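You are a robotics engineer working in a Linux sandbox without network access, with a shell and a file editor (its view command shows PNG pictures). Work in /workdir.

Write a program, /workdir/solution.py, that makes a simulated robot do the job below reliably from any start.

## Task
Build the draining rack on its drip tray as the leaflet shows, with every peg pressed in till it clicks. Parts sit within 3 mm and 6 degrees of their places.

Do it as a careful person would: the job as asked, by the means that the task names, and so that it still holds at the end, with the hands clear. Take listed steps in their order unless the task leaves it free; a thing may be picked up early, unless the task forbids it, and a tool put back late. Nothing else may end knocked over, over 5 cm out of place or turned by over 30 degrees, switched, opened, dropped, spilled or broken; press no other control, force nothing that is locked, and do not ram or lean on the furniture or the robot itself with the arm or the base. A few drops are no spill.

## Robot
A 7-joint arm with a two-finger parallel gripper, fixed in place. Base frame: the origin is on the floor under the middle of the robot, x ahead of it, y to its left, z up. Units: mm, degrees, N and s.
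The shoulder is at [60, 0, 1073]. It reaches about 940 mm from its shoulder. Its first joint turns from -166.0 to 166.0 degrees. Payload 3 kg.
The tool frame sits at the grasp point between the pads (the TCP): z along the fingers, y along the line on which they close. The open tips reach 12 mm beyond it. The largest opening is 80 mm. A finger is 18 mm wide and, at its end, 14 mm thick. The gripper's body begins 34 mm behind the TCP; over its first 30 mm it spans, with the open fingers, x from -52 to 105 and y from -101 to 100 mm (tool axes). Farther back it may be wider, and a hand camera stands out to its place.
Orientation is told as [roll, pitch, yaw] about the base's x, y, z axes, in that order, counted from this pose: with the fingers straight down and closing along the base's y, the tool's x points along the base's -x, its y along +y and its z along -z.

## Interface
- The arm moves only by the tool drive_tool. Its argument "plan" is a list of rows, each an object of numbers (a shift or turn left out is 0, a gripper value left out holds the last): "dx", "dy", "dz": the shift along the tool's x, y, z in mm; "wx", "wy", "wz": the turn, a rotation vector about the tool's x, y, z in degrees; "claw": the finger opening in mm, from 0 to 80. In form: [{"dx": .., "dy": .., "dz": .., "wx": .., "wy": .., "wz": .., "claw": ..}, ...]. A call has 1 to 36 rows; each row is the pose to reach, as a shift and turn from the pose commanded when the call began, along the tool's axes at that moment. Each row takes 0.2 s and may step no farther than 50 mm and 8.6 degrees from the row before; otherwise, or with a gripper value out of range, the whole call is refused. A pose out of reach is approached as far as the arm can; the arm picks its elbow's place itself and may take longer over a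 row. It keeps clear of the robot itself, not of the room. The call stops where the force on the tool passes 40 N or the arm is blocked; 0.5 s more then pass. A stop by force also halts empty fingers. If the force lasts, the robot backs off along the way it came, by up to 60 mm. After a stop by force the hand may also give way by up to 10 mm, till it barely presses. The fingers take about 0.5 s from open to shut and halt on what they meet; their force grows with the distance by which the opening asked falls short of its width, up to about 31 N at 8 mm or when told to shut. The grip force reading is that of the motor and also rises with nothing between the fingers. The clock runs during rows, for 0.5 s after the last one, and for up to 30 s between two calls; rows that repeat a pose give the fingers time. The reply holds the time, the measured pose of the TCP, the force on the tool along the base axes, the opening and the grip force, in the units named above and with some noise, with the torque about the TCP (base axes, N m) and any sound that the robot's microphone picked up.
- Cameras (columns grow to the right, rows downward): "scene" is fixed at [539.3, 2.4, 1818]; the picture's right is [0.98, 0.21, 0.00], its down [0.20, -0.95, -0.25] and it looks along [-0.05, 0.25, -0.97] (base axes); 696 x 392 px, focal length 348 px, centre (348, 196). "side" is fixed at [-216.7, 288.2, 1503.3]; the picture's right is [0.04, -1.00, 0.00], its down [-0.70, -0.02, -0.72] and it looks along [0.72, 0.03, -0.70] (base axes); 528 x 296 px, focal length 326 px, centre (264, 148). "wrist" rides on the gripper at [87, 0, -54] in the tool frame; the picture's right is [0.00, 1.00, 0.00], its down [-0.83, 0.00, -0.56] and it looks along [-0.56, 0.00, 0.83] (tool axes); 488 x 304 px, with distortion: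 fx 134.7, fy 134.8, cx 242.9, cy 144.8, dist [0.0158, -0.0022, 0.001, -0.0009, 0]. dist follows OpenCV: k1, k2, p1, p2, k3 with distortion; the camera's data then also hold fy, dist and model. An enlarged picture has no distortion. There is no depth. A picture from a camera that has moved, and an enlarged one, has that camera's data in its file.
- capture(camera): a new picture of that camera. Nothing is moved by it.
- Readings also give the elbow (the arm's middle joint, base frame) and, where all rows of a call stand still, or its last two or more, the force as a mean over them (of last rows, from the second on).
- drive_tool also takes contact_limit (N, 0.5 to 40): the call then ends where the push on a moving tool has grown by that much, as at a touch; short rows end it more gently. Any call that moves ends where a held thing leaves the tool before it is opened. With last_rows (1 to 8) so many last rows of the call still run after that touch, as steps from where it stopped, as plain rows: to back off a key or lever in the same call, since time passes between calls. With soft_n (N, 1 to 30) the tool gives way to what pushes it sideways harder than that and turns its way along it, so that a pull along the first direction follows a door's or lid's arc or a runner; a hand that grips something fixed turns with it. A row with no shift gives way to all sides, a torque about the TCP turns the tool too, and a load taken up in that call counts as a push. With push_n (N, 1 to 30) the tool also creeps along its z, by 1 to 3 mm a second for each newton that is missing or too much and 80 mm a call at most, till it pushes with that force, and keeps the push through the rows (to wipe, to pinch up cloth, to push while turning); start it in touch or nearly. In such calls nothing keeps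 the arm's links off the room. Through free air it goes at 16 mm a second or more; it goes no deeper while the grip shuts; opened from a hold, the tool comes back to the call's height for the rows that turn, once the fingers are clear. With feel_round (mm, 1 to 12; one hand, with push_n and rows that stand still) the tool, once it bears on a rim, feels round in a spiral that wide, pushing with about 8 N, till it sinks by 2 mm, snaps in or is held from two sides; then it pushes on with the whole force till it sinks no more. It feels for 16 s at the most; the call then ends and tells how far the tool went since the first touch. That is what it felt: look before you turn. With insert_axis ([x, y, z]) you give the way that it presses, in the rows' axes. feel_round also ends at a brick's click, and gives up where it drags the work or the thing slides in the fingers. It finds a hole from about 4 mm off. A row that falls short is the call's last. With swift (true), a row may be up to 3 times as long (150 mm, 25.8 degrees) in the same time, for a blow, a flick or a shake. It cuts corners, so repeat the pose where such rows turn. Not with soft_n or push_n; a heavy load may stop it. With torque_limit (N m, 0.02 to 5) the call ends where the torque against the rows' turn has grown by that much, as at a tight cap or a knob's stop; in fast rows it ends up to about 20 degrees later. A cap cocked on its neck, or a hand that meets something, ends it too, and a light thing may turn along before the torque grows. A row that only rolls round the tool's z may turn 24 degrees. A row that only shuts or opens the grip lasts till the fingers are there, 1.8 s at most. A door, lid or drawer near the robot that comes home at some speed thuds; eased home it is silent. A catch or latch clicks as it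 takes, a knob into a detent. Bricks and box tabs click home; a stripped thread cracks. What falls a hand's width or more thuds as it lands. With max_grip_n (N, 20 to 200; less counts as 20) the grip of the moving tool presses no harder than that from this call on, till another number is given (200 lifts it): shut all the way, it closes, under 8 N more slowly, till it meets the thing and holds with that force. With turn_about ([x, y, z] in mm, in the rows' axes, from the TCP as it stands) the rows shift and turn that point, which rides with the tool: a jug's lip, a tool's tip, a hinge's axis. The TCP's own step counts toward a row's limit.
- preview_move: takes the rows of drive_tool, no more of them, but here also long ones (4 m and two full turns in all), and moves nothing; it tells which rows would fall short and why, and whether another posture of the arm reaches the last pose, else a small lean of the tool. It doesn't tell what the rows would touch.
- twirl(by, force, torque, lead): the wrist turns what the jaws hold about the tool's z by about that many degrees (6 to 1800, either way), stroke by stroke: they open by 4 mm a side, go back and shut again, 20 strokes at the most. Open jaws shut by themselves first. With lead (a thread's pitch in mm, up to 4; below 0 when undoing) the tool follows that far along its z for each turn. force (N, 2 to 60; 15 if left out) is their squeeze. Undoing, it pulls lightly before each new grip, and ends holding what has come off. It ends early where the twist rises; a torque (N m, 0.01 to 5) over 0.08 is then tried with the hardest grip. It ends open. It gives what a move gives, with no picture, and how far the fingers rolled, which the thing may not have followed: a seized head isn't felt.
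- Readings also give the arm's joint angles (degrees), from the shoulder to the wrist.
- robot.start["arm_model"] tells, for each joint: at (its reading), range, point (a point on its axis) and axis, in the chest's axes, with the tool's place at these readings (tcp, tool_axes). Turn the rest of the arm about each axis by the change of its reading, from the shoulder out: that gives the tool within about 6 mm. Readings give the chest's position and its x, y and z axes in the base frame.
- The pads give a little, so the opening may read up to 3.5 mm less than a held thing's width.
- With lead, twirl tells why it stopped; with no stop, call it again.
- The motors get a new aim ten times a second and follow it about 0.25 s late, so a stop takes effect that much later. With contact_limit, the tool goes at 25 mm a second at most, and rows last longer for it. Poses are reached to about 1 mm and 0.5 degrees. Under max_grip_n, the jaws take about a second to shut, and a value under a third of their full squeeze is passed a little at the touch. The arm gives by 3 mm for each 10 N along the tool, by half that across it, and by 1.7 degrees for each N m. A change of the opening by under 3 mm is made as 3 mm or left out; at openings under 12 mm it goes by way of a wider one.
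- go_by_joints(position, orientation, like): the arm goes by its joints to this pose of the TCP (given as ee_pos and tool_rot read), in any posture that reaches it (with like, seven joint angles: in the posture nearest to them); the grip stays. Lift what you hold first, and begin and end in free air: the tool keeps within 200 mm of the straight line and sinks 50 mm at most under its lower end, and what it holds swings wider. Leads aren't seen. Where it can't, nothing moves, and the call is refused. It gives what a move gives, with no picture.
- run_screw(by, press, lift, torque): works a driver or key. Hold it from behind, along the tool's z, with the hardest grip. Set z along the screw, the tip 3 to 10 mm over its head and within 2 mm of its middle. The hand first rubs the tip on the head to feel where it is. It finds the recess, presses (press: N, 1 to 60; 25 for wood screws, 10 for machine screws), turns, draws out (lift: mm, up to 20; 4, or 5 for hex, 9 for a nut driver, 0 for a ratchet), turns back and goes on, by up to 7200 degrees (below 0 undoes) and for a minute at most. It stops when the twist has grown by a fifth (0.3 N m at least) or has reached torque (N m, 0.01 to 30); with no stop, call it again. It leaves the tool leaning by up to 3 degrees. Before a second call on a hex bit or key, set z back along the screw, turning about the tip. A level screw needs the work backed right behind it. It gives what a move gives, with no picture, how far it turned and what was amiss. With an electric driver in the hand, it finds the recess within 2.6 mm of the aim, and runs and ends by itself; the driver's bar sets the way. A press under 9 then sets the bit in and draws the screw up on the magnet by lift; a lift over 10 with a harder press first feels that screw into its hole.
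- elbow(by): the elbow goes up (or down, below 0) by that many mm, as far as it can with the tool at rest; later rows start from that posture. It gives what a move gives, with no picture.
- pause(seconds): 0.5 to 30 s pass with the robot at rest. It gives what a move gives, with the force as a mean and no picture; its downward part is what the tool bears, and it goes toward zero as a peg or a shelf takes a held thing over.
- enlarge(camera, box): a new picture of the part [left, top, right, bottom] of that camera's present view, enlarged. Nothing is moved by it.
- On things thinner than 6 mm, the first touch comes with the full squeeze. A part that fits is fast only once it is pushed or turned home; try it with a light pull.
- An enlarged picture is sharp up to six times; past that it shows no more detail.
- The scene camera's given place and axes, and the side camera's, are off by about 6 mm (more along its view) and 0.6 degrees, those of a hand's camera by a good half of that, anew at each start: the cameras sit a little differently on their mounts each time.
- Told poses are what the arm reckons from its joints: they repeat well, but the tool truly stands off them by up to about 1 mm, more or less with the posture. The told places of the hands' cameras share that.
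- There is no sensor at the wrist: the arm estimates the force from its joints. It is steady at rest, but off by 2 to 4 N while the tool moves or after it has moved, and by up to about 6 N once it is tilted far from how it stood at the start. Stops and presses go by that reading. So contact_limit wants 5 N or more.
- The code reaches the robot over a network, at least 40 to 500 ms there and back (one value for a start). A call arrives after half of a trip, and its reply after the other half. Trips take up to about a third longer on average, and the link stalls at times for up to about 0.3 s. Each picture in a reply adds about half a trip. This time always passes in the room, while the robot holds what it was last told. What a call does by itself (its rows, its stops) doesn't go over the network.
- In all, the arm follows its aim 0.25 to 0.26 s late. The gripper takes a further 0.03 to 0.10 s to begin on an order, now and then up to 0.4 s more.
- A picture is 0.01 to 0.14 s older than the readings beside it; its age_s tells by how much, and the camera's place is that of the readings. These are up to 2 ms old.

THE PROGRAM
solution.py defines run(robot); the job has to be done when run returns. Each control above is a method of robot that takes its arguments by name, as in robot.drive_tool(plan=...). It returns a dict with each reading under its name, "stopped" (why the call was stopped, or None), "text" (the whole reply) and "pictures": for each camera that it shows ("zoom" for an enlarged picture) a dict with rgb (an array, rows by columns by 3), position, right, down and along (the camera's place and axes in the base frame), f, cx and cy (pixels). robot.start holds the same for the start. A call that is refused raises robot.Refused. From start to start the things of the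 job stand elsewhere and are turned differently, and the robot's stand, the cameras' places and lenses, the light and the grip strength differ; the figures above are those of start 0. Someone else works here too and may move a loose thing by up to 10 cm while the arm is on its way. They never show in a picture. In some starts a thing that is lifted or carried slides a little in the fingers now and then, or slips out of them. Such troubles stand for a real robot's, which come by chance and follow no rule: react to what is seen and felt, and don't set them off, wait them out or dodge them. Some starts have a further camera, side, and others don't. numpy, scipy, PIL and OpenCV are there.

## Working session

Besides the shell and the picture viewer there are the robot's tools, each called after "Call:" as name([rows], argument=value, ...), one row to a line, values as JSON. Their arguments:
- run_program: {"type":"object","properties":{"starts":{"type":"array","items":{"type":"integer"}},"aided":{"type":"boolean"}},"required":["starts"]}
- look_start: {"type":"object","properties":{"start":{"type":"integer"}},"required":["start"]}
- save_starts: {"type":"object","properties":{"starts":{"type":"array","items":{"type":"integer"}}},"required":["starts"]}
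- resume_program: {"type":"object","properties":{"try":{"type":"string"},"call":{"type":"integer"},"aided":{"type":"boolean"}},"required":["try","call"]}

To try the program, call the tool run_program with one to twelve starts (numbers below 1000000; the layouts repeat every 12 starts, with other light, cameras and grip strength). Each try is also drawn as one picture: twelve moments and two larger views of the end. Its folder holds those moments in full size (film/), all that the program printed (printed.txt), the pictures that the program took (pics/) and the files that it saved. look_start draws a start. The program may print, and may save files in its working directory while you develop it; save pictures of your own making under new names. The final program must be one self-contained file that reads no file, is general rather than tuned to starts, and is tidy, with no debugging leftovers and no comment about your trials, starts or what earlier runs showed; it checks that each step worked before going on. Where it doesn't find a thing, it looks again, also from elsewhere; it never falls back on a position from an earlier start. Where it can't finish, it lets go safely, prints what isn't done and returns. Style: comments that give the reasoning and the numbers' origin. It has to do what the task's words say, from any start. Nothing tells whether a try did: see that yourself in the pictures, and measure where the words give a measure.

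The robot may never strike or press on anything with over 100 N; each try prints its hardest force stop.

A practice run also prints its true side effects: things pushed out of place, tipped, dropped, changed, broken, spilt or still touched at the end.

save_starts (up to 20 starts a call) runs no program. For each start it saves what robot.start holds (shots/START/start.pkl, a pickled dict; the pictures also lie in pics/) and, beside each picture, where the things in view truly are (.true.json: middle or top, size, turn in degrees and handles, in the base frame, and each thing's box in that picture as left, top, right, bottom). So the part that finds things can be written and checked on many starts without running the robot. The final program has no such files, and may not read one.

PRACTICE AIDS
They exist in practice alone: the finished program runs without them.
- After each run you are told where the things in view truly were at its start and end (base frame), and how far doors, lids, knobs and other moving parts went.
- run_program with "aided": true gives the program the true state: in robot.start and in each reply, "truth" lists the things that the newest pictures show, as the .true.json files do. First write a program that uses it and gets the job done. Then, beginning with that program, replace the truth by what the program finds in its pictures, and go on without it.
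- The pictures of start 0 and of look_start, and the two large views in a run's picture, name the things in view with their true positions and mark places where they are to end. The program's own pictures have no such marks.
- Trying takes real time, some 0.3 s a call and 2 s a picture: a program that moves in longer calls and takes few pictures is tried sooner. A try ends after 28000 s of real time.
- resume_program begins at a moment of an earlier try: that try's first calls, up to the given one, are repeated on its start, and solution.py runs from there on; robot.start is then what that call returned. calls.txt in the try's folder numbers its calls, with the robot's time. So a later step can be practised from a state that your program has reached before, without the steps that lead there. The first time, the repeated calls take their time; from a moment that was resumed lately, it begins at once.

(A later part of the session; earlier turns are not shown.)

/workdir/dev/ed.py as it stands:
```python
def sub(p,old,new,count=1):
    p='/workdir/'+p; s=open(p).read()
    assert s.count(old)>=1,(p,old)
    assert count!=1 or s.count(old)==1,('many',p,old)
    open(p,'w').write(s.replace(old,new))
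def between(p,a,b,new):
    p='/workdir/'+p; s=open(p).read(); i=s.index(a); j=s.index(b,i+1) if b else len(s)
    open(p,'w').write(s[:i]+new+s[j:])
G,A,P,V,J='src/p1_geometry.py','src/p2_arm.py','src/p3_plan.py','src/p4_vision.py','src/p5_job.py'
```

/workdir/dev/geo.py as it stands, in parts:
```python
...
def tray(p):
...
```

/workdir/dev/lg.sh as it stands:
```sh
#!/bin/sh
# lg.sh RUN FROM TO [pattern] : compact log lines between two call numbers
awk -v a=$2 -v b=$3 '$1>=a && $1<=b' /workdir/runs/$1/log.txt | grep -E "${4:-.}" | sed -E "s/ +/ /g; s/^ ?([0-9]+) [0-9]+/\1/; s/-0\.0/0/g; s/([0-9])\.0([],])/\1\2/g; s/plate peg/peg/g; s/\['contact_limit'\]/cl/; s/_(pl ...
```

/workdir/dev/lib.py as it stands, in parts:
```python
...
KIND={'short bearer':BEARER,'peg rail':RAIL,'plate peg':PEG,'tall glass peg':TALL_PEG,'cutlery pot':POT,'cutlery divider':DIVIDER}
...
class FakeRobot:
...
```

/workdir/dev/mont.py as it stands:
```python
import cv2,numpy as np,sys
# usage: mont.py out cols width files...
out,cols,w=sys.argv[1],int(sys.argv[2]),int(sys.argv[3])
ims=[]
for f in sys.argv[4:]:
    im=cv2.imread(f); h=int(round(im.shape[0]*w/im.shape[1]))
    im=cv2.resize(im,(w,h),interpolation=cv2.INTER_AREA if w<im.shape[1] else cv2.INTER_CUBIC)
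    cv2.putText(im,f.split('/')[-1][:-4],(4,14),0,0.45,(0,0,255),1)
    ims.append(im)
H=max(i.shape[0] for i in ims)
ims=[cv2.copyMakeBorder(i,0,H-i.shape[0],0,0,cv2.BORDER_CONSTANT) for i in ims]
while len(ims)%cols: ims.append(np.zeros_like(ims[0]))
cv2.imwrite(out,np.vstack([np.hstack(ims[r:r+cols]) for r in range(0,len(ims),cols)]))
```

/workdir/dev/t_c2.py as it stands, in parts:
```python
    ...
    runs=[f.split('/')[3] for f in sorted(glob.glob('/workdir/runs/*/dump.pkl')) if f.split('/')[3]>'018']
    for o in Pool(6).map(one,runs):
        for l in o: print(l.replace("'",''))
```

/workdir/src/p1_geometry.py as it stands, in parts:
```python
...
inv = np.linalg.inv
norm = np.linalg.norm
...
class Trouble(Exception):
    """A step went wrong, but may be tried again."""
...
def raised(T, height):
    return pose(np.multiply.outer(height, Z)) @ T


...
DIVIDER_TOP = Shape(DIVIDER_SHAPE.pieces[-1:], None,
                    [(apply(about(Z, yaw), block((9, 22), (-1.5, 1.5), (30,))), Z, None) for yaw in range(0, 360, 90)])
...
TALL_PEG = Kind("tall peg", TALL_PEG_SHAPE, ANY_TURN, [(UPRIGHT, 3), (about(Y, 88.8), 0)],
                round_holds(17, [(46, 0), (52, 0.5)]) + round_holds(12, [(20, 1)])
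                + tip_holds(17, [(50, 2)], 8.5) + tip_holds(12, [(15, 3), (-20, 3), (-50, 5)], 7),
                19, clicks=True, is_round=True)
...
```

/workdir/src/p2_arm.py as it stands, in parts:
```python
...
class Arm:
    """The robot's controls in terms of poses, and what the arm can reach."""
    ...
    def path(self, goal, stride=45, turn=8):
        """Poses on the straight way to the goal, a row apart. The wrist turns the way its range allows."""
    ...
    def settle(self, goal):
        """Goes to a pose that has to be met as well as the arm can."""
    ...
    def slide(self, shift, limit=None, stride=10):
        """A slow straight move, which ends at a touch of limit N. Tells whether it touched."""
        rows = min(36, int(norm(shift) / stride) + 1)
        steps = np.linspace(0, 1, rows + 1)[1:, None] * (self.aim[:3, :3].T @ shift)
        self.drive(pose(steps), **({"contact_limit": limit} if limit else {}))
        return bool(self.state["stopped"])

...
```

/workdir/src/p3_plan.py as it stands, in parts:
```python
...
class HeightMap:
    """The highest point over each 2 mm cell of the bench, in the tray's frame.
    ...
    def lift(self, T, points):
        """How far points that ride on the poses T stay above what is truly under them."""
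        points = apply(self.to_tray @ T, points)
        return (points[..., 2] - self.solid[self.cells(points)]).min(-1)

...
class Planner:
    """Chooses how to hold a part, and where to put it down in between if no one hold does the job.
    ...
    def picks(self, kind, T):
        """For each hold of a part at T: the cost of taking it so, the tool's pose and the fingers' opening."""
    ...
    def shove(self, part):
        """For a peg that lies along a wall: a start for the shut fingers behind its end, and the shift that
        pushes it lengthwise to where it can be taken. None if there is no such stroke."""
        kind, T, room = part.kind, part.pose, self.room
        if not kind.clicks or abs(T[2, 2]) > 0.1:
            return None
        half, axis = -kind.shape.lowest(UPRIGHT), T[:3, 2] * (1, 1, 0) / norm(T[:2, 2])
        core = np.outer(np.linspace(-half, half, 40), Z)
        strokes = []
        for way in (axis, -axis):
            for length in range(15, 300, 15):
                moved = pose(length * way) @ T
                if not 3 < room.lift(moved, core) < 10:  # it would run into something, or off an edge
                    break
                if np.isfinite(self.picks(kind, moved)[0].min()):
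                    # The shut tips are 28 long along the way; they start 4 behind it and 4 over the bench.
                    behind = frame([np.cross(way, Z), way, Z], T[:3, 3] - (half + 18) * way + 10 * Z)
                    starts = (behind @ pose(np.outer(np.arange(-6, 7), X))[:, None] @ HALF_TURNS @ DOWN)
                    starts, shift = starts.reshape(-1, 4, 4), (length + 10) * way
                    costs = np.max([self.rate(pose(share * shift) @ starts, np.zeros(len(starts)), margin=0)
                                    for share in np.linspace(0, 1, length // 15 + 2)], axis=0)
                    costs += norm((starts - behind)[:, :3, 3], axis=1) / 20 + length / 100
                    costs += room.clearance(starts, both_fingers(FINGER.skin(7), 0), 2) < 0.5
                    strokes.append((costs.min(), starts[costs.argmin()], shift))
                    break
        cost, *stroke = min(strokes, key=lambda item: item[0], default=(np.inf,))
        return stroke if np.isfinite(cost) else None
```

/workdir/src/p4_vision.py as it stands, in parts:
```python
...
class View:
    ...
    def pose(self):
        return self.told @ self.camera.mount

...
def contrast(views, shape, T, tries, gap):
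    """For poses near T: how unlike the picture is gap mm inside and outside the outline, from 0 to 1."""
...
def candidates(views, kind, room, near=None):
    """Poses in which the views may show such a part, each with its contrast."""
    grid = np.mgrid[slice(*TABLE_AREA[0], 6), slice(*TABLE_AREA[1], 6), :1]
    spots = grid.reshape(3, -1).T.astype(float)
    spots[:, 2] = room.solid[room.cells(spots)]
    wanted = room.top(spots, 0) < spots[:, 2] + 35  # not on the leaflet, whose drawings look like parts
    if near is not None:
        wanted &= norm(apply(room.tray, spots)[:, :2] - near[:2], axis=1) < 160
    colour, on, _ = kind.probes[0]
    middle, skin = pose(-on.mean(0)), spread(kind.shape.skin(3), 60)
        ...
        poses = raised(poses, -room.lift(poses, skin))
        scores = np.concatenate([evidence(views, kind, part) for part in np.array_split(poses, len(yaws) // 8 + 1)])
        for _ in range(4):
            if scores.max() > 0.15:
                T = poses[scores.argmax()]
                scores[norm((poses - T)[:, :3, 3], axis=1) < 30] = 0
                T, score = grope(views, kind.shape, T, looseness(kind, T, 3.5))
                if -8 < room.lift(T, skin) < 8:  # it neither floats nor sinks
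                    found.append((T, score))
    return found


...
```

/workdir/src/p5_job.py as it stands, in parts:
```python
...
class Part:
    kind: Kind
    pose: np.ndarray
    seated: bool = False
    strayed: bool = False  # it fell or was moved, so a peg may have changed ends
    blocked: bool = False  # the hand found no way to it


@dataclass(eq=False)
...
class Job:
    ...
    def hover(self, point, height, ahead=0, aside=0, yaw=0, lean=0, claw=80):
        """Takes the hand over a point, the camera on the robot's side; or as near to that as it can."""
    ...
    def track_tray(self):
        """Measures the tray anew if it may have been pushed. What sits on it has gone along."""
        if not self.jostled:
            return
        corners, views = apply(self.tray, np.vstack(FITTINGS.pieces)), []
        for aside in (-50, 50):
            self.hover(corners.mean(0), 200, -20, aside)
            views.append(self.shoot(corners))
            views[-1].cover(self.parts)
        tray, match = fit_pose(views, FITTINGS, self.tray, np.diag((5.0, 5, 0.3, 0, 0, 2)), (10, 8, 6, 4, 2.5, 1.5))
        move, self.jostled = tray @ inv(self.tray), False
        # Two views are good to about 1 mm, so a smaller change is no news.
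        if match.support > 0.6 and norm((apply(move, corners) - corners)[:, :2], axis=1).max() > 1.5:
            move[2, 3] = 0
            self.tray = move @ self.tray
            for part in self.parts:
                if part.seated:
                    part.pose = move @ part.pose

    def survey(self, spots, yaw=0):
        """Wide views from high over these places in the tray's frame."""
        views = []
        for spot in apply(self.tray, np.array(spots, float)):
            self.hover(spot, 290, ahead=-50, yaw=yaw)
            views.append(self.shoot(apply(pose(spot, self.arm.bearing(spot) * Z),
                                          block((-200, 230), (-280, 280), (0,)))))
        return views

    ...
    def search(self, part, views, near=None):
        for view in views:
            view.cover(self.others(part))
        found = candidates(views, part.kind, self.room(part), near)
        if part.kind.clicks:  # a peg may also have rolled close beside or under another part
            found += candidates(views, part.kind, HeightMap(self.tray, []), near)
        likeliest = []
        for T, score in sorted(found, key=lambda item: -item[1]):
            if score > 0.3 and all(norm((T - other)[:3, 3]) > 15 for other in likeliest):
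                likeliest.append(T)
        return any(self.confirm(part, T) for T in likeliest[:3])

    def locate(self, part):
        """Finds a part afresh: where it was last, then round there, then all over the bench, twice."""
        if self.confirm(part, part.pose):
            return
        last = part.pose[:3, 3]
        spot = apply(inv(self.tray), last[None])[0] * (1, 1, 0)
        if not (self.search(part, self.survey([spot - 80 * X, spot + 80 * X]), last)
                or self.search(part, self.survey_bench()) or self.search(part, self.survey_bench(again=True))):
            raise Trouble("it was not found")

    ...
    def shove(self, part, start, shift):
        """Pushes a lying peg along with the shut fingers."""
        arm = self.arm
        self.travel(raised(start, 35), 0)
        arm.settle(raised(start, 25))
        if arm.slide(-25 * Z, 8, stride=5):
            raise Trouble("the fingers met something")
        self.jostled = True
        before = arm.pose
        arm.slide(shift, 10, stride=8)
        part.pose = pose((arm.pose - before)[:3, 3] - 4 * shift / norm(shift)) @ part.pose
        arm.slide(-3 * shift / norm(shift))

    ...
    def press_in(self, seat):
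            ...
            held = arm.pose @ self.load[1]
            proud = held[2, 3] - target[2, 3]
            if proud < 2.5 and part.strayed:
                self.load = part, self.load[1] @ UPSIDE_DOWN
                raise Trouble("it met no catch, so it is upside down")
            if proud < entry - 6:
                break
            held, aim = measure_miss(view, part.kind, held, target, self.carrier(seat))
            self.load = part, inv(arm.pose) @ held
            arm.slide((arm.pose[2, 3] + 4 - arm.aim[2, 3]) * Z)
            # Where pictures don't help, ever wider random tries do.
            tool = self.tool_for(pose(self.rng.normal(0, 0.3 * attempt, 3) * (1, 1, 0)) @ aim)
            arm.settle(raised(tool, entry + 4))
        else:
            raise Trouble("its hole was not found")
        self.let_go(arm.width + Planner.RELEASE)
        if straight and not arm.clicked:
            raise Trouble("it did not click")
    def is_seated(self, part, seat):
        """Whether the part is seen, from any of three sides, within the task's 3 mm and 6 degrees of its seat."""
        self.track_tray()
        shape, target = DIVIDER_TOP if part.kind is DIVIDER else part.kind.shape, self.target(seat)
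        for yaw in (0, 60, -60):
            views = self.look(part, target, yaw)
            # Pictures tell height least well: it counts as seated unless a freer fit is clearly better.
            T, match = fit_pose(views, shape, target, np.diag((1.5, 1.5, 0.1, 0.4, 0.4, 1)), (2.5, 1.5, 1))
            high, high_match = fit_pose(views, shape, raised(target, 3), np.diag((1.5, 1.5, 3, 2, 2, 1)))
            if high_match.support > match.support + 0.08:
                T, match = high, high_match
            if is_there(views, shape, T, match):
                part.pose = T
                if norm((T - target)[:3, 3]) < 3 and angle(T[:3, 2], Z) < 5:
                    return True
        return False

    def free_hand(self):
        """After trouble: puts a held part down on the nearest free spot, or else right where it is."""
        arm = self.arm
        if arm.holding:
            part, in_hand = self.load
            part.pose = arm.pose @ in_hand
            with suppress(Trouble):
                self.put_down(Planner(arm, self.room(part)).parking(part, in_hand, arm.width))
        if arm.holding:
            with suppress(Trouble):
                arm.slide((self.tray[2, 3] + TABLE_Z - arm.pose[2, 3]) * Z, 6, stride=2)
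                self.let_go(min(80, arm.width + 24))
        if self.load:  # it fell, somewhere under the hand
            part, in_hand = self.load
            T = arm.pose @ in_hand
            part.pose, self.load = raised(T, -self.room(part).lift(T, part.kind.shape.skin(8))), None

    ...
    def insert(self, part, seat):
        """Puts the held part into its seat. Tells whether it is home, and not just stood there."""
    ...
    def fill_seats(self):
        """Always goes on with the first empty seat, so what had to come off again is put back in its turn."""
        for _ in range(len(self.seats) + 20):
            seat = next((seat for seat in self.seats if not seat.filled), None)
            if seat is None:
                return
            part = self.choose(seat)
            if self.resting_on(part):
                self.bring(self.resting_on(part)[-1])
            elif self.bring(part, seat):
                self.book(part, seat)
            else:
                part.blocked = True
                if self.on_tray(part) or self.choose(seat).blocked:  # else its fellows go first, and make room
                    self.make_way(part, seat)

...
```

```bash
kill -- -$(cat /tmp/bash_jobs.1000/566af5c018e7/pid); cd /workdir/dev; sed -i 's/for o in Pool(6).map(one,runs):/for o in map(one,runs):/' t_c2.py; time timeout 550 python3 t_c2.py
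```

```text
0183600 292 p T[0.41/0.51, 0.41/0.51, e0.51] F[0.28/0.25, 0.28/0.25, e0.38]
0183600 431 p T[0.31/0.35, 0.31/0.42, e0.42] F[0.27/0.33, 0.27/0.33, e0.38]
0183600 538 p T[e0.00] F[e0.00]
0183602 176 p T[0.32/0.36, 0.32/0.36, e0.36] F[0.27/0.37, 0.27/0.37, e0.37]
0183602 267 p T[0.45/0.57, 0.45/0.57, e0.59] F[0.31/0.06, 0.27/0.35, e0.36]
0183604 282 p T[0.42/0.65, 0.42/0.65, e0.67] F[0.28/0.27, 0.28/0.27, e0.38]
0183604 395 p T[0.51/0.69, 0.51/0.69, e0.69] F[0.25/0.27, 0.25/0.27, e0.31]
0183609 190 p T[0.36/0.41, 0.36/0.41, e0.41] F[0.27/0.34, 0.27/0.34, e0.37]
0183609 374 p T[0.46/0.62, 0.46/0.62, e0.62] F[0.27/0.36, 0.27/0.36, e0.36]
0233600 319 p T[0.48/0.56, 0.48/0.56, e0.58] F[0.28/0.37, 0.28/0.37, e0.37]
0233600 385 p T[0.47/0.60, 0.46/0.60, e0.61] F[0.30/0.34, 0.28/0.36, e0.40]
0233600 590 p T[0.25/0.21, 0.24/0.23, e0.23] F[0.21/0.17, 0.21/0.17, e0.29]
0233600 805 p T[0.47/0.63, 0.47/0.63, e0.64] F[0.24/0.34, 0.24/0.34, e0.35]
0233602 184 p T[0.37/0.43, 0.37/0.43, e0.43] F[0.28/0.37, 0.28/0.37, e0.38]
0233602 320 p T[0.41/0.55, 0.41/0.55, e0.55] F[0.29/0.32, 0.29/0.32, e0.39]
0233602 420 p T[0.34/0.41, 0.34/0.41, e0.41] F[0.18/0.21, 0.18/0.21, e0.27]
0233604 355 p T[0.43/0.55, 0.43/0.55, e0.59] F[0.28/0.36, 0.28/0.36, e0.37]
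0233604 420 p T[0.43/0.59, 0.43/0.59, e0.59] F[0.29/0.30, 0.29/0.17, e0.30]
0233604 484 p T[0.44/0.61, 0.44/0.61, e0.63] F[0.26/0.28, 0.26/0.28, e0.28]
0233604 545 p T[0.44/0.55, 0.44/0.55, e0.58] F[0.28/0.35, 0.28/0.35, e0.35]
0233604 607 p T[0.45/0.61, 0.45/0.61, e0.66] F[0.28/0.36, 0.28/0.36, e0.37]
0233607 214 p T[0.33/0.32, 0.33/0.41, e0.47] F[0.28/0.27, 0.28/0.27, e0.37]
0233607 434 p T[0.34/0.52, 0.34/0.52, e0.56] F[0.32/0.47, 0.29/0.44, e0.47]
0233607 689 p T[0.44/0.54, 0.44/0.54, e0.54] F[0.31/0.32, 0.31/0.32, e0.33]
0233607 753 p T[0.50/0.68, 0.50/0.68, e0.68] F[0.28/0.35, 0.28/0.35, e0.39]
0233607 1034 t T[0.59/0.60, 0.59/0.60, e0.60] F[0.29/0.20, 0.29/0.20, e0.37]
0233609 429 p T[0.42/0.57, 0.42/0.57, e0.60] F[0.24/0.25, 0.24/0.25, e0.29]
0233611 208 p T[0.39/0.60, 0.39/0.60, e0.61] F[0.25/0.27, 0.25/0.27, e0.27]
0233611 366 p T[e0.00] F[0.27/0.29, 0.27/0.29, e0.38]
0243600 508 p T[0.40/0.51, 0.40/0.58, e0.58] F[0.26/0.25, 0.26/0.25, e0.35]
0243604 214 p T[0.42/0.47, 0.41/0.48, e0.61] F[0.27/0.37, 0.27/0.37, e0.37]
0243604 310 p T[0.41/0.61, 0.41/0.61, e0.61] F[0.28/0.28, 0.28/0.28, e0.36]
0243604 375 p T[0.42/0.57, 0.42/0.57, e0.57] F[0.30/0.32, 0.28/0.32, e0.39]
0243611 224 p T[0.40/0.55, 0.40/0.55, e0.57] F[0.26/0.31, 0.26/0.31, e0.31]
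0243611 675 t T[0.53/0.49, 0.53/0.49, e0.50] F[0.27/0.17, 0.27/0.17, e0.25]
0244801 181 p T[0.53/0.58, 0.53/0.58, e0.59] F[0.23/0.25, 0.23/0.25, e0.28]
0244801 224 p T[0.43/0.65, 0.43/0.65, e0.66] F[0.32/0.60, 0.32/0.60, e0.60]
0244801 342 p T[0.48/0.65, 0.48/0.65, e0.68] F[0.24/0.26, 0.24/0.26, e0.26]
0244801 585 p T[0.47/0.62, 0.47/0.62, e0.63] F[0.27/0.33, 0.27/0.33, e0.34]
0244801 649 p T[0.54/0.61, 0.54/0.61, e0.62] F[0.32/0.15, 0.32/0.15, e0.38]
0244801 710 p T[0.43/0.62, 0.43/0.62, e0.63] F[0.33/0.62, 0.33/0.62, e0.63]
0244801 928 t T[0.52/0.30, 0.52/0.30, e0.32] F[0.43/0.27, 0.26/0.19, e0.27]
0244805 410 p T[0.38/0.37, 0.35/0.37, e0.40] F[0.27/0.38, 0.27/0.38, e0.38]
0244805 626 p T[0.33/0.59, 0.33/0.59, e0.62] F[0.23/0.36, 0.21/0.34, e0.46]
0244805 705 p T[0.34/0.51, 0.34/0.51, e0.56] F[0.26/0.40, 0.23/0.42, e0.49]
0244805 832 p T[0.47/0.41, 0.46/0.43, e0.45] F[0.27/0.31, 0.27/0.31, e0.36]
0244805 901 p T[0.43/0.68, 0.43/0.65, e0.68] F[0.27/0.32, 0.27/0.32, e0.44]
0244805 957 p T[0.39/0.67, 0.39/0.67, e0.67] F[0.34/0.10, 0.33/0.15, e0.35]
0244810 219 p T[0.34/0.36, 0.33/0.35, e0.37] F[0.29/0.33, 0.29/0.33, e0.41]
0244810 283 p T[0.28/0.35, e0.35] F[0.28/0.39, 0.28/0.39, e0.44]
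0244810 342 p T[0.36/0.36, 0.34/0.32, e0.36] F[0.30/0.43, 0.30/0.43, e0.43]
0244810 490 p T[e0.00] F[0.25/0.32, 0.25/0.32, e0.34]
real	4m36.235s
user	4m27.666s
sys	0m3.077s
```

```bash
cd /workdir/dev && python3 - <<'E'
from ed import *
sub(V,'''                    found.append((T, score))
''','''                    found.append((T, score - (0 if near is None else norm(T[:2, 3] - near[:2]) / 2000)))
''')
sub(V,'''    """Poses in which the views may show such a part, each with its contrast."""''','''    """Poses in which the views may show such a part, each with its contrast, less a little for being far off."""''')
sub(J,'''            if score > 0.3 and all(norm((T - other)[:3, 3]) > 15 for other in likeliest):
''','''            if score > least and all(norm((T - other)[:3, 3]) > 15 for other in likeliest):
''')
sub(J,'''        likeliest = []
''','''        likeliest, least = [], 0.2 if part.kind.clicks else 0.3  # a peg is only 6 pixels wide in these views
''')
sub(J,'''    def survey(self, spots, yaw=0):''','''    def survey(self, spots, yaw=0, height=290):''')
sub(J,'self.hover(spot, 290, ahead=-50, yaw=yaw)','self.hover(spot, height, ahead=-50, yaw=yaw)')
sub(J,'''        """Finds a part afresh: where it was last, then round there, then all over the bench, twice."""''',
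'''        """Finds a part afresh: where it was last, then round there and all over the bench, each in two ways."""''')
sub(J,'''        if not (self.search(part, self.survey([spot - 80 * X, spot + 80 * X]), last)
''','''        if not (self.search(part, self.survey([spot - 80 * X, spot + 80 * X]), last)
                or self.search(part, self.survey([spot - 40 * Y, spot + 80 * Y], 60, 200), last)
''')
sub(J,'''    blocked: bool = False  # the hand found no way to it
''','''    blocked: bool = False  # the hand found no way to it
    doubted: bool = False  # things were jostled since it was last seen in its seat
''')
sub(J,'''        move, self.jostled = tray @ inv(self.tray), False
''','''        move, self.jostled = tray @ inv(self.tray), False
        for part in self.parts:
            part.doubted = True
''')
sub(J,'''        self.track_tray()
        shape, target = DIVIDER_TOP''','''        self.track_tray()
        part.doubted = False
        shape, target = DIVIDER_TOP''')
sub(J,'''    def free_hand(self):''','''    def stays(self, part):
        """Whether a part is in its seat, as far as is known; if that is in doubt it is looked at again."""
        if part.seated and part.doubted:
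            part.seated = self.is_seated(part, next(seat for seat in self.seats if seat.part is part))
        return part.seated

    def free_hand(self):''')
sub(J,'''                self.track_tray()
                self.locate(part)
''','''                self.track_tray()
                if seat and not all(self.stays(under.part) for under in seat.on):
                    return False
                if not self.stays(part):
                    self.locate(part)
''')
sub(J,'''            else:
                part.blocked = True
''','''            elif all(under.filled for under in seat.on):
                part.blocked = True
''')
sub(J,'''            self.load = part, inv(arm.pose) @ held
''','''            self.load, self.jostled = (part, inv(arm.pose) @ held), True
''')
E
cat > /tmp/s.py <<'E'
import sys; sys.path.insert(0,'/workdir/dev')
from lib import *
KN={k.name:k for k in KIND.values()}
D=pickle.load(open('/workdir/runs/024_start3611/dump.pkl','rb')); tray=D['tray']
parts=[Part(KN[k],T) for k,T in D['parts']]; p=parts[1] if parts[1].kind is TALL_PEG else None
p=[q for q in parts if q.kind is TALL_PEG and q.pose[2,2]<.5][0]; print(inv(tray)@p.pose)
a=Arm(FakeRobot(11)); a.bench=tray
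room=HeightMap(tray,[q for q in parts if q is not p]); pl=Planner(a,room)
T=p.pose; half=65; axis=T[:3,2]*(1,1,0)/norm(T[:2,2]); core=np.outer(np.linspace(-half,half,40),Z)
for way in (axis,-axis):
    for length in range(15,300,15):
        m=pose(length*way)@T; l=room.lift(m,core); c=pl.picks(p.kind,m)[0].min(); print(length,(inv(tray)@m)[:3,3],'%.1f'%l,c)
        if np.isfinite(c) or not 3<l<10: break
print(pl.shove(p))
E
python3 /tmp/s.py
```

```text
[[ -0.26   0.97   0.02 304.38]
 [ -0.03   0.02  -1.    -7.49]
 [ -0.97  -0.26   0.02   0.57]
 [  0.     0.     0.     1.  ]]
15 [304.7  -22.48   0.57] 6.2 inf
30 [305.02 -37.48   0.57] 6.2 inf
45 [305.34 -52.48   0.57] 6.2 inf
60 [305.66 -67.47   0.57] 6.2 inf
75 [305.98 -82.47   0.57] 6.2 inf
90 [306.3  -97.47   0.57] 6.2 inf
105 [ 306.61 -112.46    0.57] 6.2 0.5365100532745821
15 [304.07   7.51   0.57] 6.2 inf
30 [303.75  22.51   0.57] 6.2 inf
45 [303.43  37.5    0.57] 6.2 inf
60 [303.11  52.5    0.57] 6.2 inf
75 [302.79  67.5    0.57] 6.2 inf
90 [302.47  82.49   0.57] 6.2 3.516668126062812
None
```

```bash
cd /workdir/dev && python3 - <<'E'
from ed import *
sub(P,'''        core = np.outer(np.linspace(-half, half, 40), Z)
''','''        for wall in room.tray[:3, :2].T:  # all walls here run along or across the tray
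            if abs(wall @ axis) > np.cos(np.radians(8)):
                axis = wall
        core = np.outer(np.linspace(-half, half, 40), Z)
''')
sub(J,'''        arm.settle(raised(start, 25))
        if arm.slide(-25 * Z, 8, stride=5):
            raise Trouble("the fingers met something")
''','''        for aside in (0, 1.5, -1.5):  # the groove in the holder is only 4 wider than the fingers
            arm.settle(raised(start @ pose(aside * X), 25))
            if not arm.slide(-25 * Z, 8, stride=5):
                break
        else:
            raise Trouble("the fingers met something")
''')
E
python3 /tmp/s.py | tail -5; cat res.py go_on.py; grep BRING ../runs/024_start3611/log.txt | tail -2;  grep BRING ../runs/024_start4810/log.txt | sed -n 5,7p
```

```text
90 [302.47  82.49   0.57] 6.2 3.516668126062812
[array([[  0.7 ,  -0.71,  -0.  , 650.43],
       [ -0.71,  -0.7 ,   0.  ,  20.67],
       [ -0.  ,   0.  ,  -1.  , 762.42],
       [  0.  ,   0.  ,   0.  ,   1.  ]]), array([71.  , 70.42,  0.  ])]
# res.py RUN EXPFILE CALL [DROP] (CALL = number of a BRING line in the log): solution.py that restores the job's state from RUN's dump and runs experiment(job) (for resume_program)
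import sys,pickle,glob,re,numpy as np
D=pickle.load(open(f'/workdir/runs/{sys.argv[1]}/dump.pkl','rb'))
n=int(sys.argv[1].split('start')[1])%12
st=pickle.load(open(f'/workdir/shots/{n}/start.pkl','rb'))
L=lambda a:np.asarray(a).round(6).tolist()
src=''.join(open(f).read() for f in sorted(glob.glob('/workdir/src/p[0-9]_*.py')))+open('/workdir/dev/tail.py').read()
call=int(sys.argv[3]); S=D['states'][call]
src+=f"""
_DROP={sys.argv[4] if len(sys.argv)>4 else {}}
_STATE={S!r}
{open(sys.argv[2]).read()}
def _resumed(robot):
    robot.start={{**robot.start,**robot._r.pause(seconds=0.5),'pictures':robot._r.capture(camera='wrist')['pictures']}}
    job=Job(robot); job.tray=np.array(_STATE['tray']); job.camera.mount=np.array({L(D['mount'])}); job.camera.white=np.array({L(D['white'])})
    job.parts=[Part(_KINDS[k],np.array(T),a,b) for k,T,a,b in _STATE['parts']]
    for s,i in zip(job.seats,_STATE['seats']): s.part=None if i is None else job.parts[i] if i>=0 else Part(PEG,None,True)
    experiment(job)
_run=_resumed
"""
open('/workdir/solution.py','w').write(src); compile(src,'s','exec')
def experiment(job):
    job.fill_seats(); job.inspect(); print(job.report())
614   694 BRING tall peg seat 14
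646   722 BRING tall peg seat 15
191   241 BRING plate peg seat 4
400   485 BRING plate peg seat 4
435   525 BRING plate peg seat 5
```

```bash
cd /workdir && sed -i 's/    experiment(job)$/    job.arm.bench=job.tray; experiment(job)/' dev/res.py && python3 dev/res.py 024_start3611 dev/go_on.py 646 && echo ok
```

```text
ok
```

Call:
resume_program(try="024_start3611", call=665, aided=true)

```text
start 3611: the program ran to its end; ended at 884 s after 123 calls; force stops 0; side effects: none; picture: runs/026_start3611/film.png
truly, at the start (base frame, mm): short bearer middle [327.0, 269.0, 758.0], turned -56.0 degrees; short bearer middle [295.0, 409.0, 758.0], turned -133.0 degrees; peg rail middle [297.0, 481.0, 758.0], turned 45.0 degrees; peg rail middle [190.0, 537.0, 756.0], turned 77.0 degrees; cutlery pot middle [702.0, -122.0, 790.0], turned 165.0 degrees; cutlery divider middle [769.0, -30.0, 799.0], turned -18.0 degrees; plate peg middle [608.0, 14.0, 785.0], turned -45.0 degrees; plate peg middle [647.0, 53.0, 785.0], turned -45.0 degrees; plate peg middle [686.0, 92.0, 785.0], turned -45.0 degrees; plate peg middle [725.0, 131.0, 785.0], turned -45.0 degrees; plate peg middle [643.0, -21.0, 785.0], turned -45.0 degrees; plate peg middle [682.0, 18.0, 785.0], turned -45.0 degrees; plate peg middle [721.0, 57.0, 785.0], turned -45.0 degrees; plate peg middle [760.0, 95.0, 785.0], turned -45.0 degrees; tall glass peg middle [764.0, 170.0, 810.0], turned -45.0 degrees; tall glass peg middle [799.0, 134.0, 810.0], turned -45.0 degrees
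truly, at the end (base frame, mm): short bearer middle [564.0, 235.0, 765.0], turned -135.0 degrees; short bearer middle [434.0, 365.0, 765.0], turned -135.0 degrees; peg rail middle [529.0, 329.0, 777.0], turned -45.0 degrees; peg rail middle [469.0, 269.0, 777.0], turned -45.0 degrees; cutlery pot middle [653.0, 209.0, 797.0], turned -155.0 degrees; cutlery divider middle [653.0, 208.0, 810.0], turned 45.0 degrees; plate peg middle [484.0, 374.0, 815.0], turned 0.0 degrees; plate peg middle [544.0, 315.0, 815.0], turned 26.0 degrees; plate peg middle [424.0, 314.0, 815.0], turned 37.0 degrees; plate peg middle [484.0, 254.0, 815.0], turned 33.0 degrees; plate peg middle [514.0, 344.0, 815.0], turned 97.0 degrees; plate peg middle [574.0, 285.0, 815.0], turned -61.0 degrees; plate peg middle [454.0, 284.0, 815.0], turned -124.0 degrees; plate peg middle [513.0, 225.0, 815.0], turned -7.0 degrees; tall glass peg middle [566.0, 155.0, 817.0], turned -43.0 degrees; tall glass peg middle [600.0, 122.0, 817.0], turned 17.0 degrees
The rack is built, and every peg has clicked.
```

```bash
cd /workdir && dev/lg.sh 026_start3611 0 200 "BRING|DROP|TROUBLE|OBST|SHOVE|PLAN|END\?|MISS|see|cands|TOUCH|hold|snap" 150 | uniq | head -50;  python3 dev/res.py 024_start4810 dev/go_on.py 191; grep -m3 -E "DROP" runs/024_start4810/log.txt
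```

```text
0 BRING tall peg seat 15
4 see tall peg False [331.4 88.4 47.3] up[05,0.2,0.98] s0.46 d0.50 n316 c0.15 ERR[88.5 48.4 47.2] tilt 12/89 v001
8 cands tall peg [('0.49',[303,-7,8]),('0.48',[303,-7,6]),('0.46',[303,-6,5]),('0.46',[303,-8,11])]
12 see tall peg True [304.1 -7.3 0.6] up[-1,0,0.02] s0.80 d0.76 n384 c0.65 ERR[1.3 0.4 0.4] tilt 89/89 v002
13 PLAN none
13 SHOVE [304.1 -90.3 10.6] up[0,0,-1] [ 0. 100. 0.]
28 see tall peg True [304.3 89.7 0.6] up[-1,0,0.02] s0.84 d0.82 n378 c0.64 ERR[ 1.3 -0.4 0.5] tilt 89/89 v004
29 PLAN none
29 SHOVE [304.3 6.7 10.6] up[0,0,-1] [ 0. 25. 0.]
44 see tall peg True [304.3 110.1 0.6] up[-1,0,0.02] s0.83 d0.77 n375 c0.65 ERR[ 0.8 -0. 0.5] tilt 89/88 v006
45 PLAN tall peg lean 14>75 grip [ -0. -7.6 -20. ] open 36 FINAL [198. -55. 65.] up[0,0,1]
51 cl z 760.4 F [0,1.6,2.5] w 36.2 ['TOUCH']
59 hold d [-0.8 0.8 0.5] [-0. 0.2 0. ] s0.96 d0.96 fits1 n 274 w 10.6 ERR[ 1.5 -0. 0.2] tilt 0/0 EXP[0.8 0.4 1. ] tilt 0/0 v007
68 hold d [0.3 0.1 0.2] [-0. 0.3 0. ] s1.00 d0.99 fits1 n 282 w 10.6 ERR[2.8 0.4 0.2] tilt 1/0 EXP[ 2.5 0.2 -0. ] tilt 0/0 v008
76 see tall peg True [197.9 -54.6 70.3] up[0,0.01,1] s0.91 d0.86 n354 c0.76 ERR[ 2. 0.5 -0.9] tilt 0/0 v009
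77 PLAN tall peg lean 0>0 grip [ 0. 0. 46.] open 41 FINAL [198. -55. 65.] up[0,0,1]
89 [] z 862.4 F [0,1.5,8.1] w 15.6 ['heard: snap']
101 see bearer True [92.2 -0.4 13. ] up[0,01,1] s0.84 d0.83 n730 c0.68 ERR[ 1. -0.3 -0.2] tilt 0/0 v011
105 see bearer True [-92.2 -1. 13. ] up[0,0,1] s0.79 d0.75 n807 c0.65 ERR[ 0.7 0.2 -0.2] tilt 0/0 v012
109 see rail True [ 0.6 42.1 25. ] up[0,0.01,1] s0.93 d0.94 n1803 c0.70 ERR[ 1.7 0.8 -0.2] tilt 0/0 v013
113 see rail True [ 1. -43.2 25. ] up[0,0,1] s0.88 d0.87 n1816 c0.68 ERR[ 1.3 0.4 -0.2] tilt 0/0 v014
117 see pot True [173.4 44.9 45. ] up[0,0.01,1] s0.81 d0.83 n999 c0.63 ERR[ 1.3 -0. -0.2] tilt 0/0 v015
121 see divider True [173.7 44.6 58. ] up[0,0,1] s0.90 d0.91 n369 c0.74 ERR[ 1.3 0.6 -0.2] tilt 0/0 v016
 95   131 DROP bearer 0.0
208   258 DROP plate peg 0.0
416   502 DROP plate peg 11.0
```

Call:
resume_program(try="024_start4810", call=209, aided=true)

```text
start 4810: the program ran to its end; ended at 1151 s after 559 calls; force stops 0; side effects: none; picture: runs/027_start4810/film.png
truly, at the start (base frame, mm): short bearer middle [361.0, 389.0, 758.0], turned 45.0 degrees; short bearer middle [322.0, 428.0, 758.0], turned 45.0 degrees; peg rail middle [297.0, 481.0, 758.0], turned 45.0 degrees; peg rail middle [258.0, 520.0, 758.0], turned 45.0 degrees; cutlery pot middle [817.0, -59.0, 790.0], turned 60.0 degrees; cutlery divider middle [665.0, -93.0, 799.0], turned -89.0 degrees; plate peg middle [608.0, 14.0, 785.0], turned -45.0 degrees; plate peg middle [647.0, 53.0, 785.0], turned -45.0 degrees; plate peg middle [686.0, 92.0, 785.0], turned -45.0 degrees; plate peg middle [725.0, 131.0, 785.0], turned -45.0 degrees; plate peg middle [643.0, -21.0, 785.0], turned -45.0 degrees; plate peg middle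 [682.0, 18.0, 785.0], turned -45.0 degrees; plate peg middle [721.0, 57.0, 785.0], turned -45.0 degrees; plate peg middle [760.0, 95.0, 785.0], turned -45.0 degrees; tall glass peg middle [764.0, 170.0, 810.0], turned -45.0 degrees; tall glass peg middle [799.0, 134.0, 810.0], turned -45.0 degrees
truly, at the end (base frame, mm): short bearer middle [434.0, 366.0, 765.0], turned 45.0 degrees; short bearer middle [564.0, 236.0, 765.0], turned 45.0 degrees; peg rail middle [529.0, 331.0, 777.0], turned -45.0 degrees; peg rail middle [470.0, 271.0, 777.0], turned -45.0 degrees; cutlery pot middle [817.0, -59.0, 790.0], turned 60.0 degrees; cutlery divider middle [665.0, -93.0, 799.0], turned -89.0 degrees; plate peg middle [451.0, 359.0, 778.0], turned 4.0 degrees; plate peg middle [647.0, 53.0, 785.0], turned -45.0 degrees; plate peg middle [686.0, 92.0, 785.0], turned -45.0 degrees; plate peg middle [725.0, 131.0, 785.0], turned -45.0 degrees; plate peg middle [643.0, -21.0, 785.0], turned -45.0 degrees; plate peg middle [682.0, 18.0, 785.0], turned -45.0 degrees; plate peg middle [721.0, 57.0, 785.0], turned -45.0 degrees; plate peg middle [760.0, 95.0, 785.0], turned -45.0 degrees; tall glass peg middle [764.0, 170.0, 810.0], turned -45.0 degrees; tall glass peg middle [799.0, 134.0, 810.0], turned -45.0 degrees
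plate peg: it was not found
plate peg: it was not found
plate peg: it was not found
plate peg: it was not found
plate peg: it was not found
plate peg: it was not found
plate peg: the arm did not get there
plate peg: the arm did not get there
plate peg: the arm did not get there
plate peg: the arm did not get there
eturn _br(s, part, *a, **k)
                                                                                                                                                                       ~~~^^^^^^^^^^^^^^^^^^
  File "solution.py", line 1849, in bring
    raise Trouble(f"a {part.kind.name} could not be brought to its place")
<run_path>.Trouble: a plate peg could not be brought to its place
```

```bash
cd /workdir && dev/lg.sh 027_start4810 0 110 "BRING|DROP|TROUBLE|OBST|SHOVE|PLAN|END\?|MISS|see|cands|TOUCH|hold|snap" 150 | uniq | head -34; grep -B3 -A1 "did not get" runs/027_start4810/log.txt | sed -E "s/ +/ /g" | cut -c1-220 | head -12; cd runs/027_start4810;  python3 ../../dev/mont.py /tmp/m.jpg 1 976 v001* v002* v003*
```

```text
0 BRING peg seat 4
4 see peg False [ 271.9 -115.5 33. ] up[0,0,1] s0.44 d0.43 n263 c0.18 ERR[-38.7 -26.2 -0.7] tilt 0/0 v001
8 cands peg [('0.29',[198,-225,-21]),('0.21',[321,-183,28]),('0.18',[350,-187,27]),('0.15',[192,-96,18])]
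8 cands peg [('0.29',[198,-225,-21]),('0.19',[412,-180,17]),('0.19',[429,-179,6]),('0.18',[430,-179,7])]
12 see peg False [ 179.8 -227. -16. ] up[-1,0,0] s0.48 d0.45 n294 c0.22 ERR[-178.7 34.2 -49.6] tilt 90/0 v002
16 see peg False [ 322.6 -183.3 33. ] up[0,0,1] s0.49 d0.56 n263 c0.23 ERR[-46.9 -35.9 -0.7] tilt 0/0 v003
20 cands peg [('0.13',[155,-107,37]),('0.12',[193,-104,19]),('0.11',[153,-107,36]),('0.10',[189,-102,20])]
32 cands peg [('0.35',[239,143,-6]),('0.34',[201,143,-6]),('0.34',[430,138,2]),('0.33',[388,139,0])]
36 see peg False [235. 143. -1.] up[-1,0,0] s0.35 d0.30 n298 c0.08 ERR[ 40.2 104.6 -34.7] tilt 90/0 v004
40 see peg False [200.5 143.2 -1. ] up[-1,0,0] s0.34 d0.29 n295 c0.08 ERR[ 15.9 129.2 -34.7] tilt 90/0 v005
44 see peg False [431.5 142.4 -1. ] up[-1,0,0] s0.27 d0.26 n259 c0.18 ERR[143.6 1.2 -34.7] tilt 90/0 v006
56 cands peg [('0.36',[-583,190,-14]),('0.32',[447,139,0]),('0.32',[271,138,3]),('0.32',[441,142,-4])]
60 see peg False [-588.1 190.7 -16.1] up[-1,0,0] s0.53 d0.44 n224 c0.37 ERR[-233.6 492.8 -42.8] tilt 90/57 v007
65 see peg False [440.5 137.3 -1. ] up[-1,0,0] s0.38 d0.34 n253 c0.11 ERR[146.3 -8.9 -34.7] tilt 90/0 v008
69 see peg False [263.3 142.3 -1. ] up[-0.97,0.26,0] s0.34 d0.29 n275 c0.09 ERR[ 59.6 84.1 -34.7] tilt 90/0 v009
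69 TROUBLE ('it was not found',) [273.1 173.3 165.1] up[0,0,-1] [21,57.5,-7.7,52.3,7.1,70.5,-1.4] ['0.34']
73 see peg False [ 281.8 -132.9 39.9] up[0,0,1] s0.39 d0.41 n275 c0.20 ERR[-40. 28.6 6.3] tilt 0/0 v010
77 cands peg [('0.28',[293,-185,1]),('0.27',[226,-226,-22]),('0.27',[219,-186,3]),('0.26',[224,-185,0])]
81 see peg False [ 294. -186.3 -7.5] up[-0.97,-0.22,0.02] s0.53 d0.44 n285 c0.20 ERR[-69.3 -17.8 -41.2] tilt 89/0 v011
85 see peg False [ 220.3 -227.3 -15.9] up[-1,0,0] s0.46 d0.38 n282 c0.22 ERR[-150.3 5.4 -49.6] tilt 90/0 v012
89 see peg False [ 221.5 -186.8 -4.5] up[-1,07,0] s0.51 d0.43 n284 c0.16 ERR[-120.8 33.2 -38.2] tilt 90/0 v013
93 cands peg [('0.12',[410,-196,15]),('0.12',[215,-43,22]),('0.11',[186,-96,15]),('0.11',[186,-96,15])]
93 cands peg [('0.19',[403,-190,20]),('0.15',[354,-187,14]),('0.12',[215,-43,22]),('0.11',[186,-96,15])]
105 cands peg [('0.34',[40,144,-8]),('0.34',[228,137,1]),('0.33',[293,138,1]),('0.33',[-112,181,-3])]
109 see peg False [ 43.4 138.2 -1. ] up[-1,0,0] s0.33 d0.26 n298 c0.09 ERR[175.4 8.8 -27.7] tilt 90/57 v014
451 1016 cands plate peg [('0.18', [184, -94, 12]), ('0.18', [184, -94, 12]), ('0.15', [180, -94, 11]), ('0.15', [221, -32, 21])]
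451 1016 cands plate peg [('0.18', [184, -94, 12]), ('0.18', [184, -94, 12]), ('0.15', [180, -94, 11]), ('0.15', [221, -32, 21])]
462 1032 [] z 1041.7 F [2.1, -0.9, 0.7] w 79.8 ["out of reach, approached as far as the arm can: row 2 (row 2: the arm would meet the robot's body; short by 19"]
462 1034 TROUBLE ('the arm did not get there',) [-285.8 -75.8 290.4] up[0.0, -0.0, -1.0] [163.8, 42.6, -105.5, 130.0, 43.6, 70.5, -31.9] ['0.48']
466 1039 see plate peg False [ 304.2 -128.2 33. ] up[-0.0, 0.0, 1.0] s0.36 d0.35 n264 c0.21 ERR[-20.9 16. -0.7] tilt 0/0 v062_platepeg
--
474 1052 cands plate peg [('0.15', [160, -100, 39]), ('0.15', [184, -94, 12]), ('0.15', [185, -94, 11]), ('0.14', [221, -37, 21])]
474 1052 cands plate peg [('0.15', [160, -100, 39]), ('0.15', [184, -94, 12]), ('0.15', [185, -94, 11]), ('0.14', [221, -37, 21])]
485 1066 [] z 1041.7 F [1.2, 0.8, 0.1] w 79.8 ["out of reach, approached as far as the arm can: row 2 (row 2: the arm would meet the robot's body; short by 33"]
485 1067 TROUBLE ('the arm did not get there',) [-271.3 -77.5 290.4] up[-0.0, -0.0, -1.0] [163.9, 43.3, -106.9, 131.3, 44.0, 70.6, -32.3] ['0.36']
490 1074 see plate peg False [ 303.1 -127.8 40. ] up[-0.0, 0.0, 1.0] s0.42 d0.43 n277 c0.20 ERR[-21.4 17.1 6.3] tilt 0/0 v063_platepeg
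--
```

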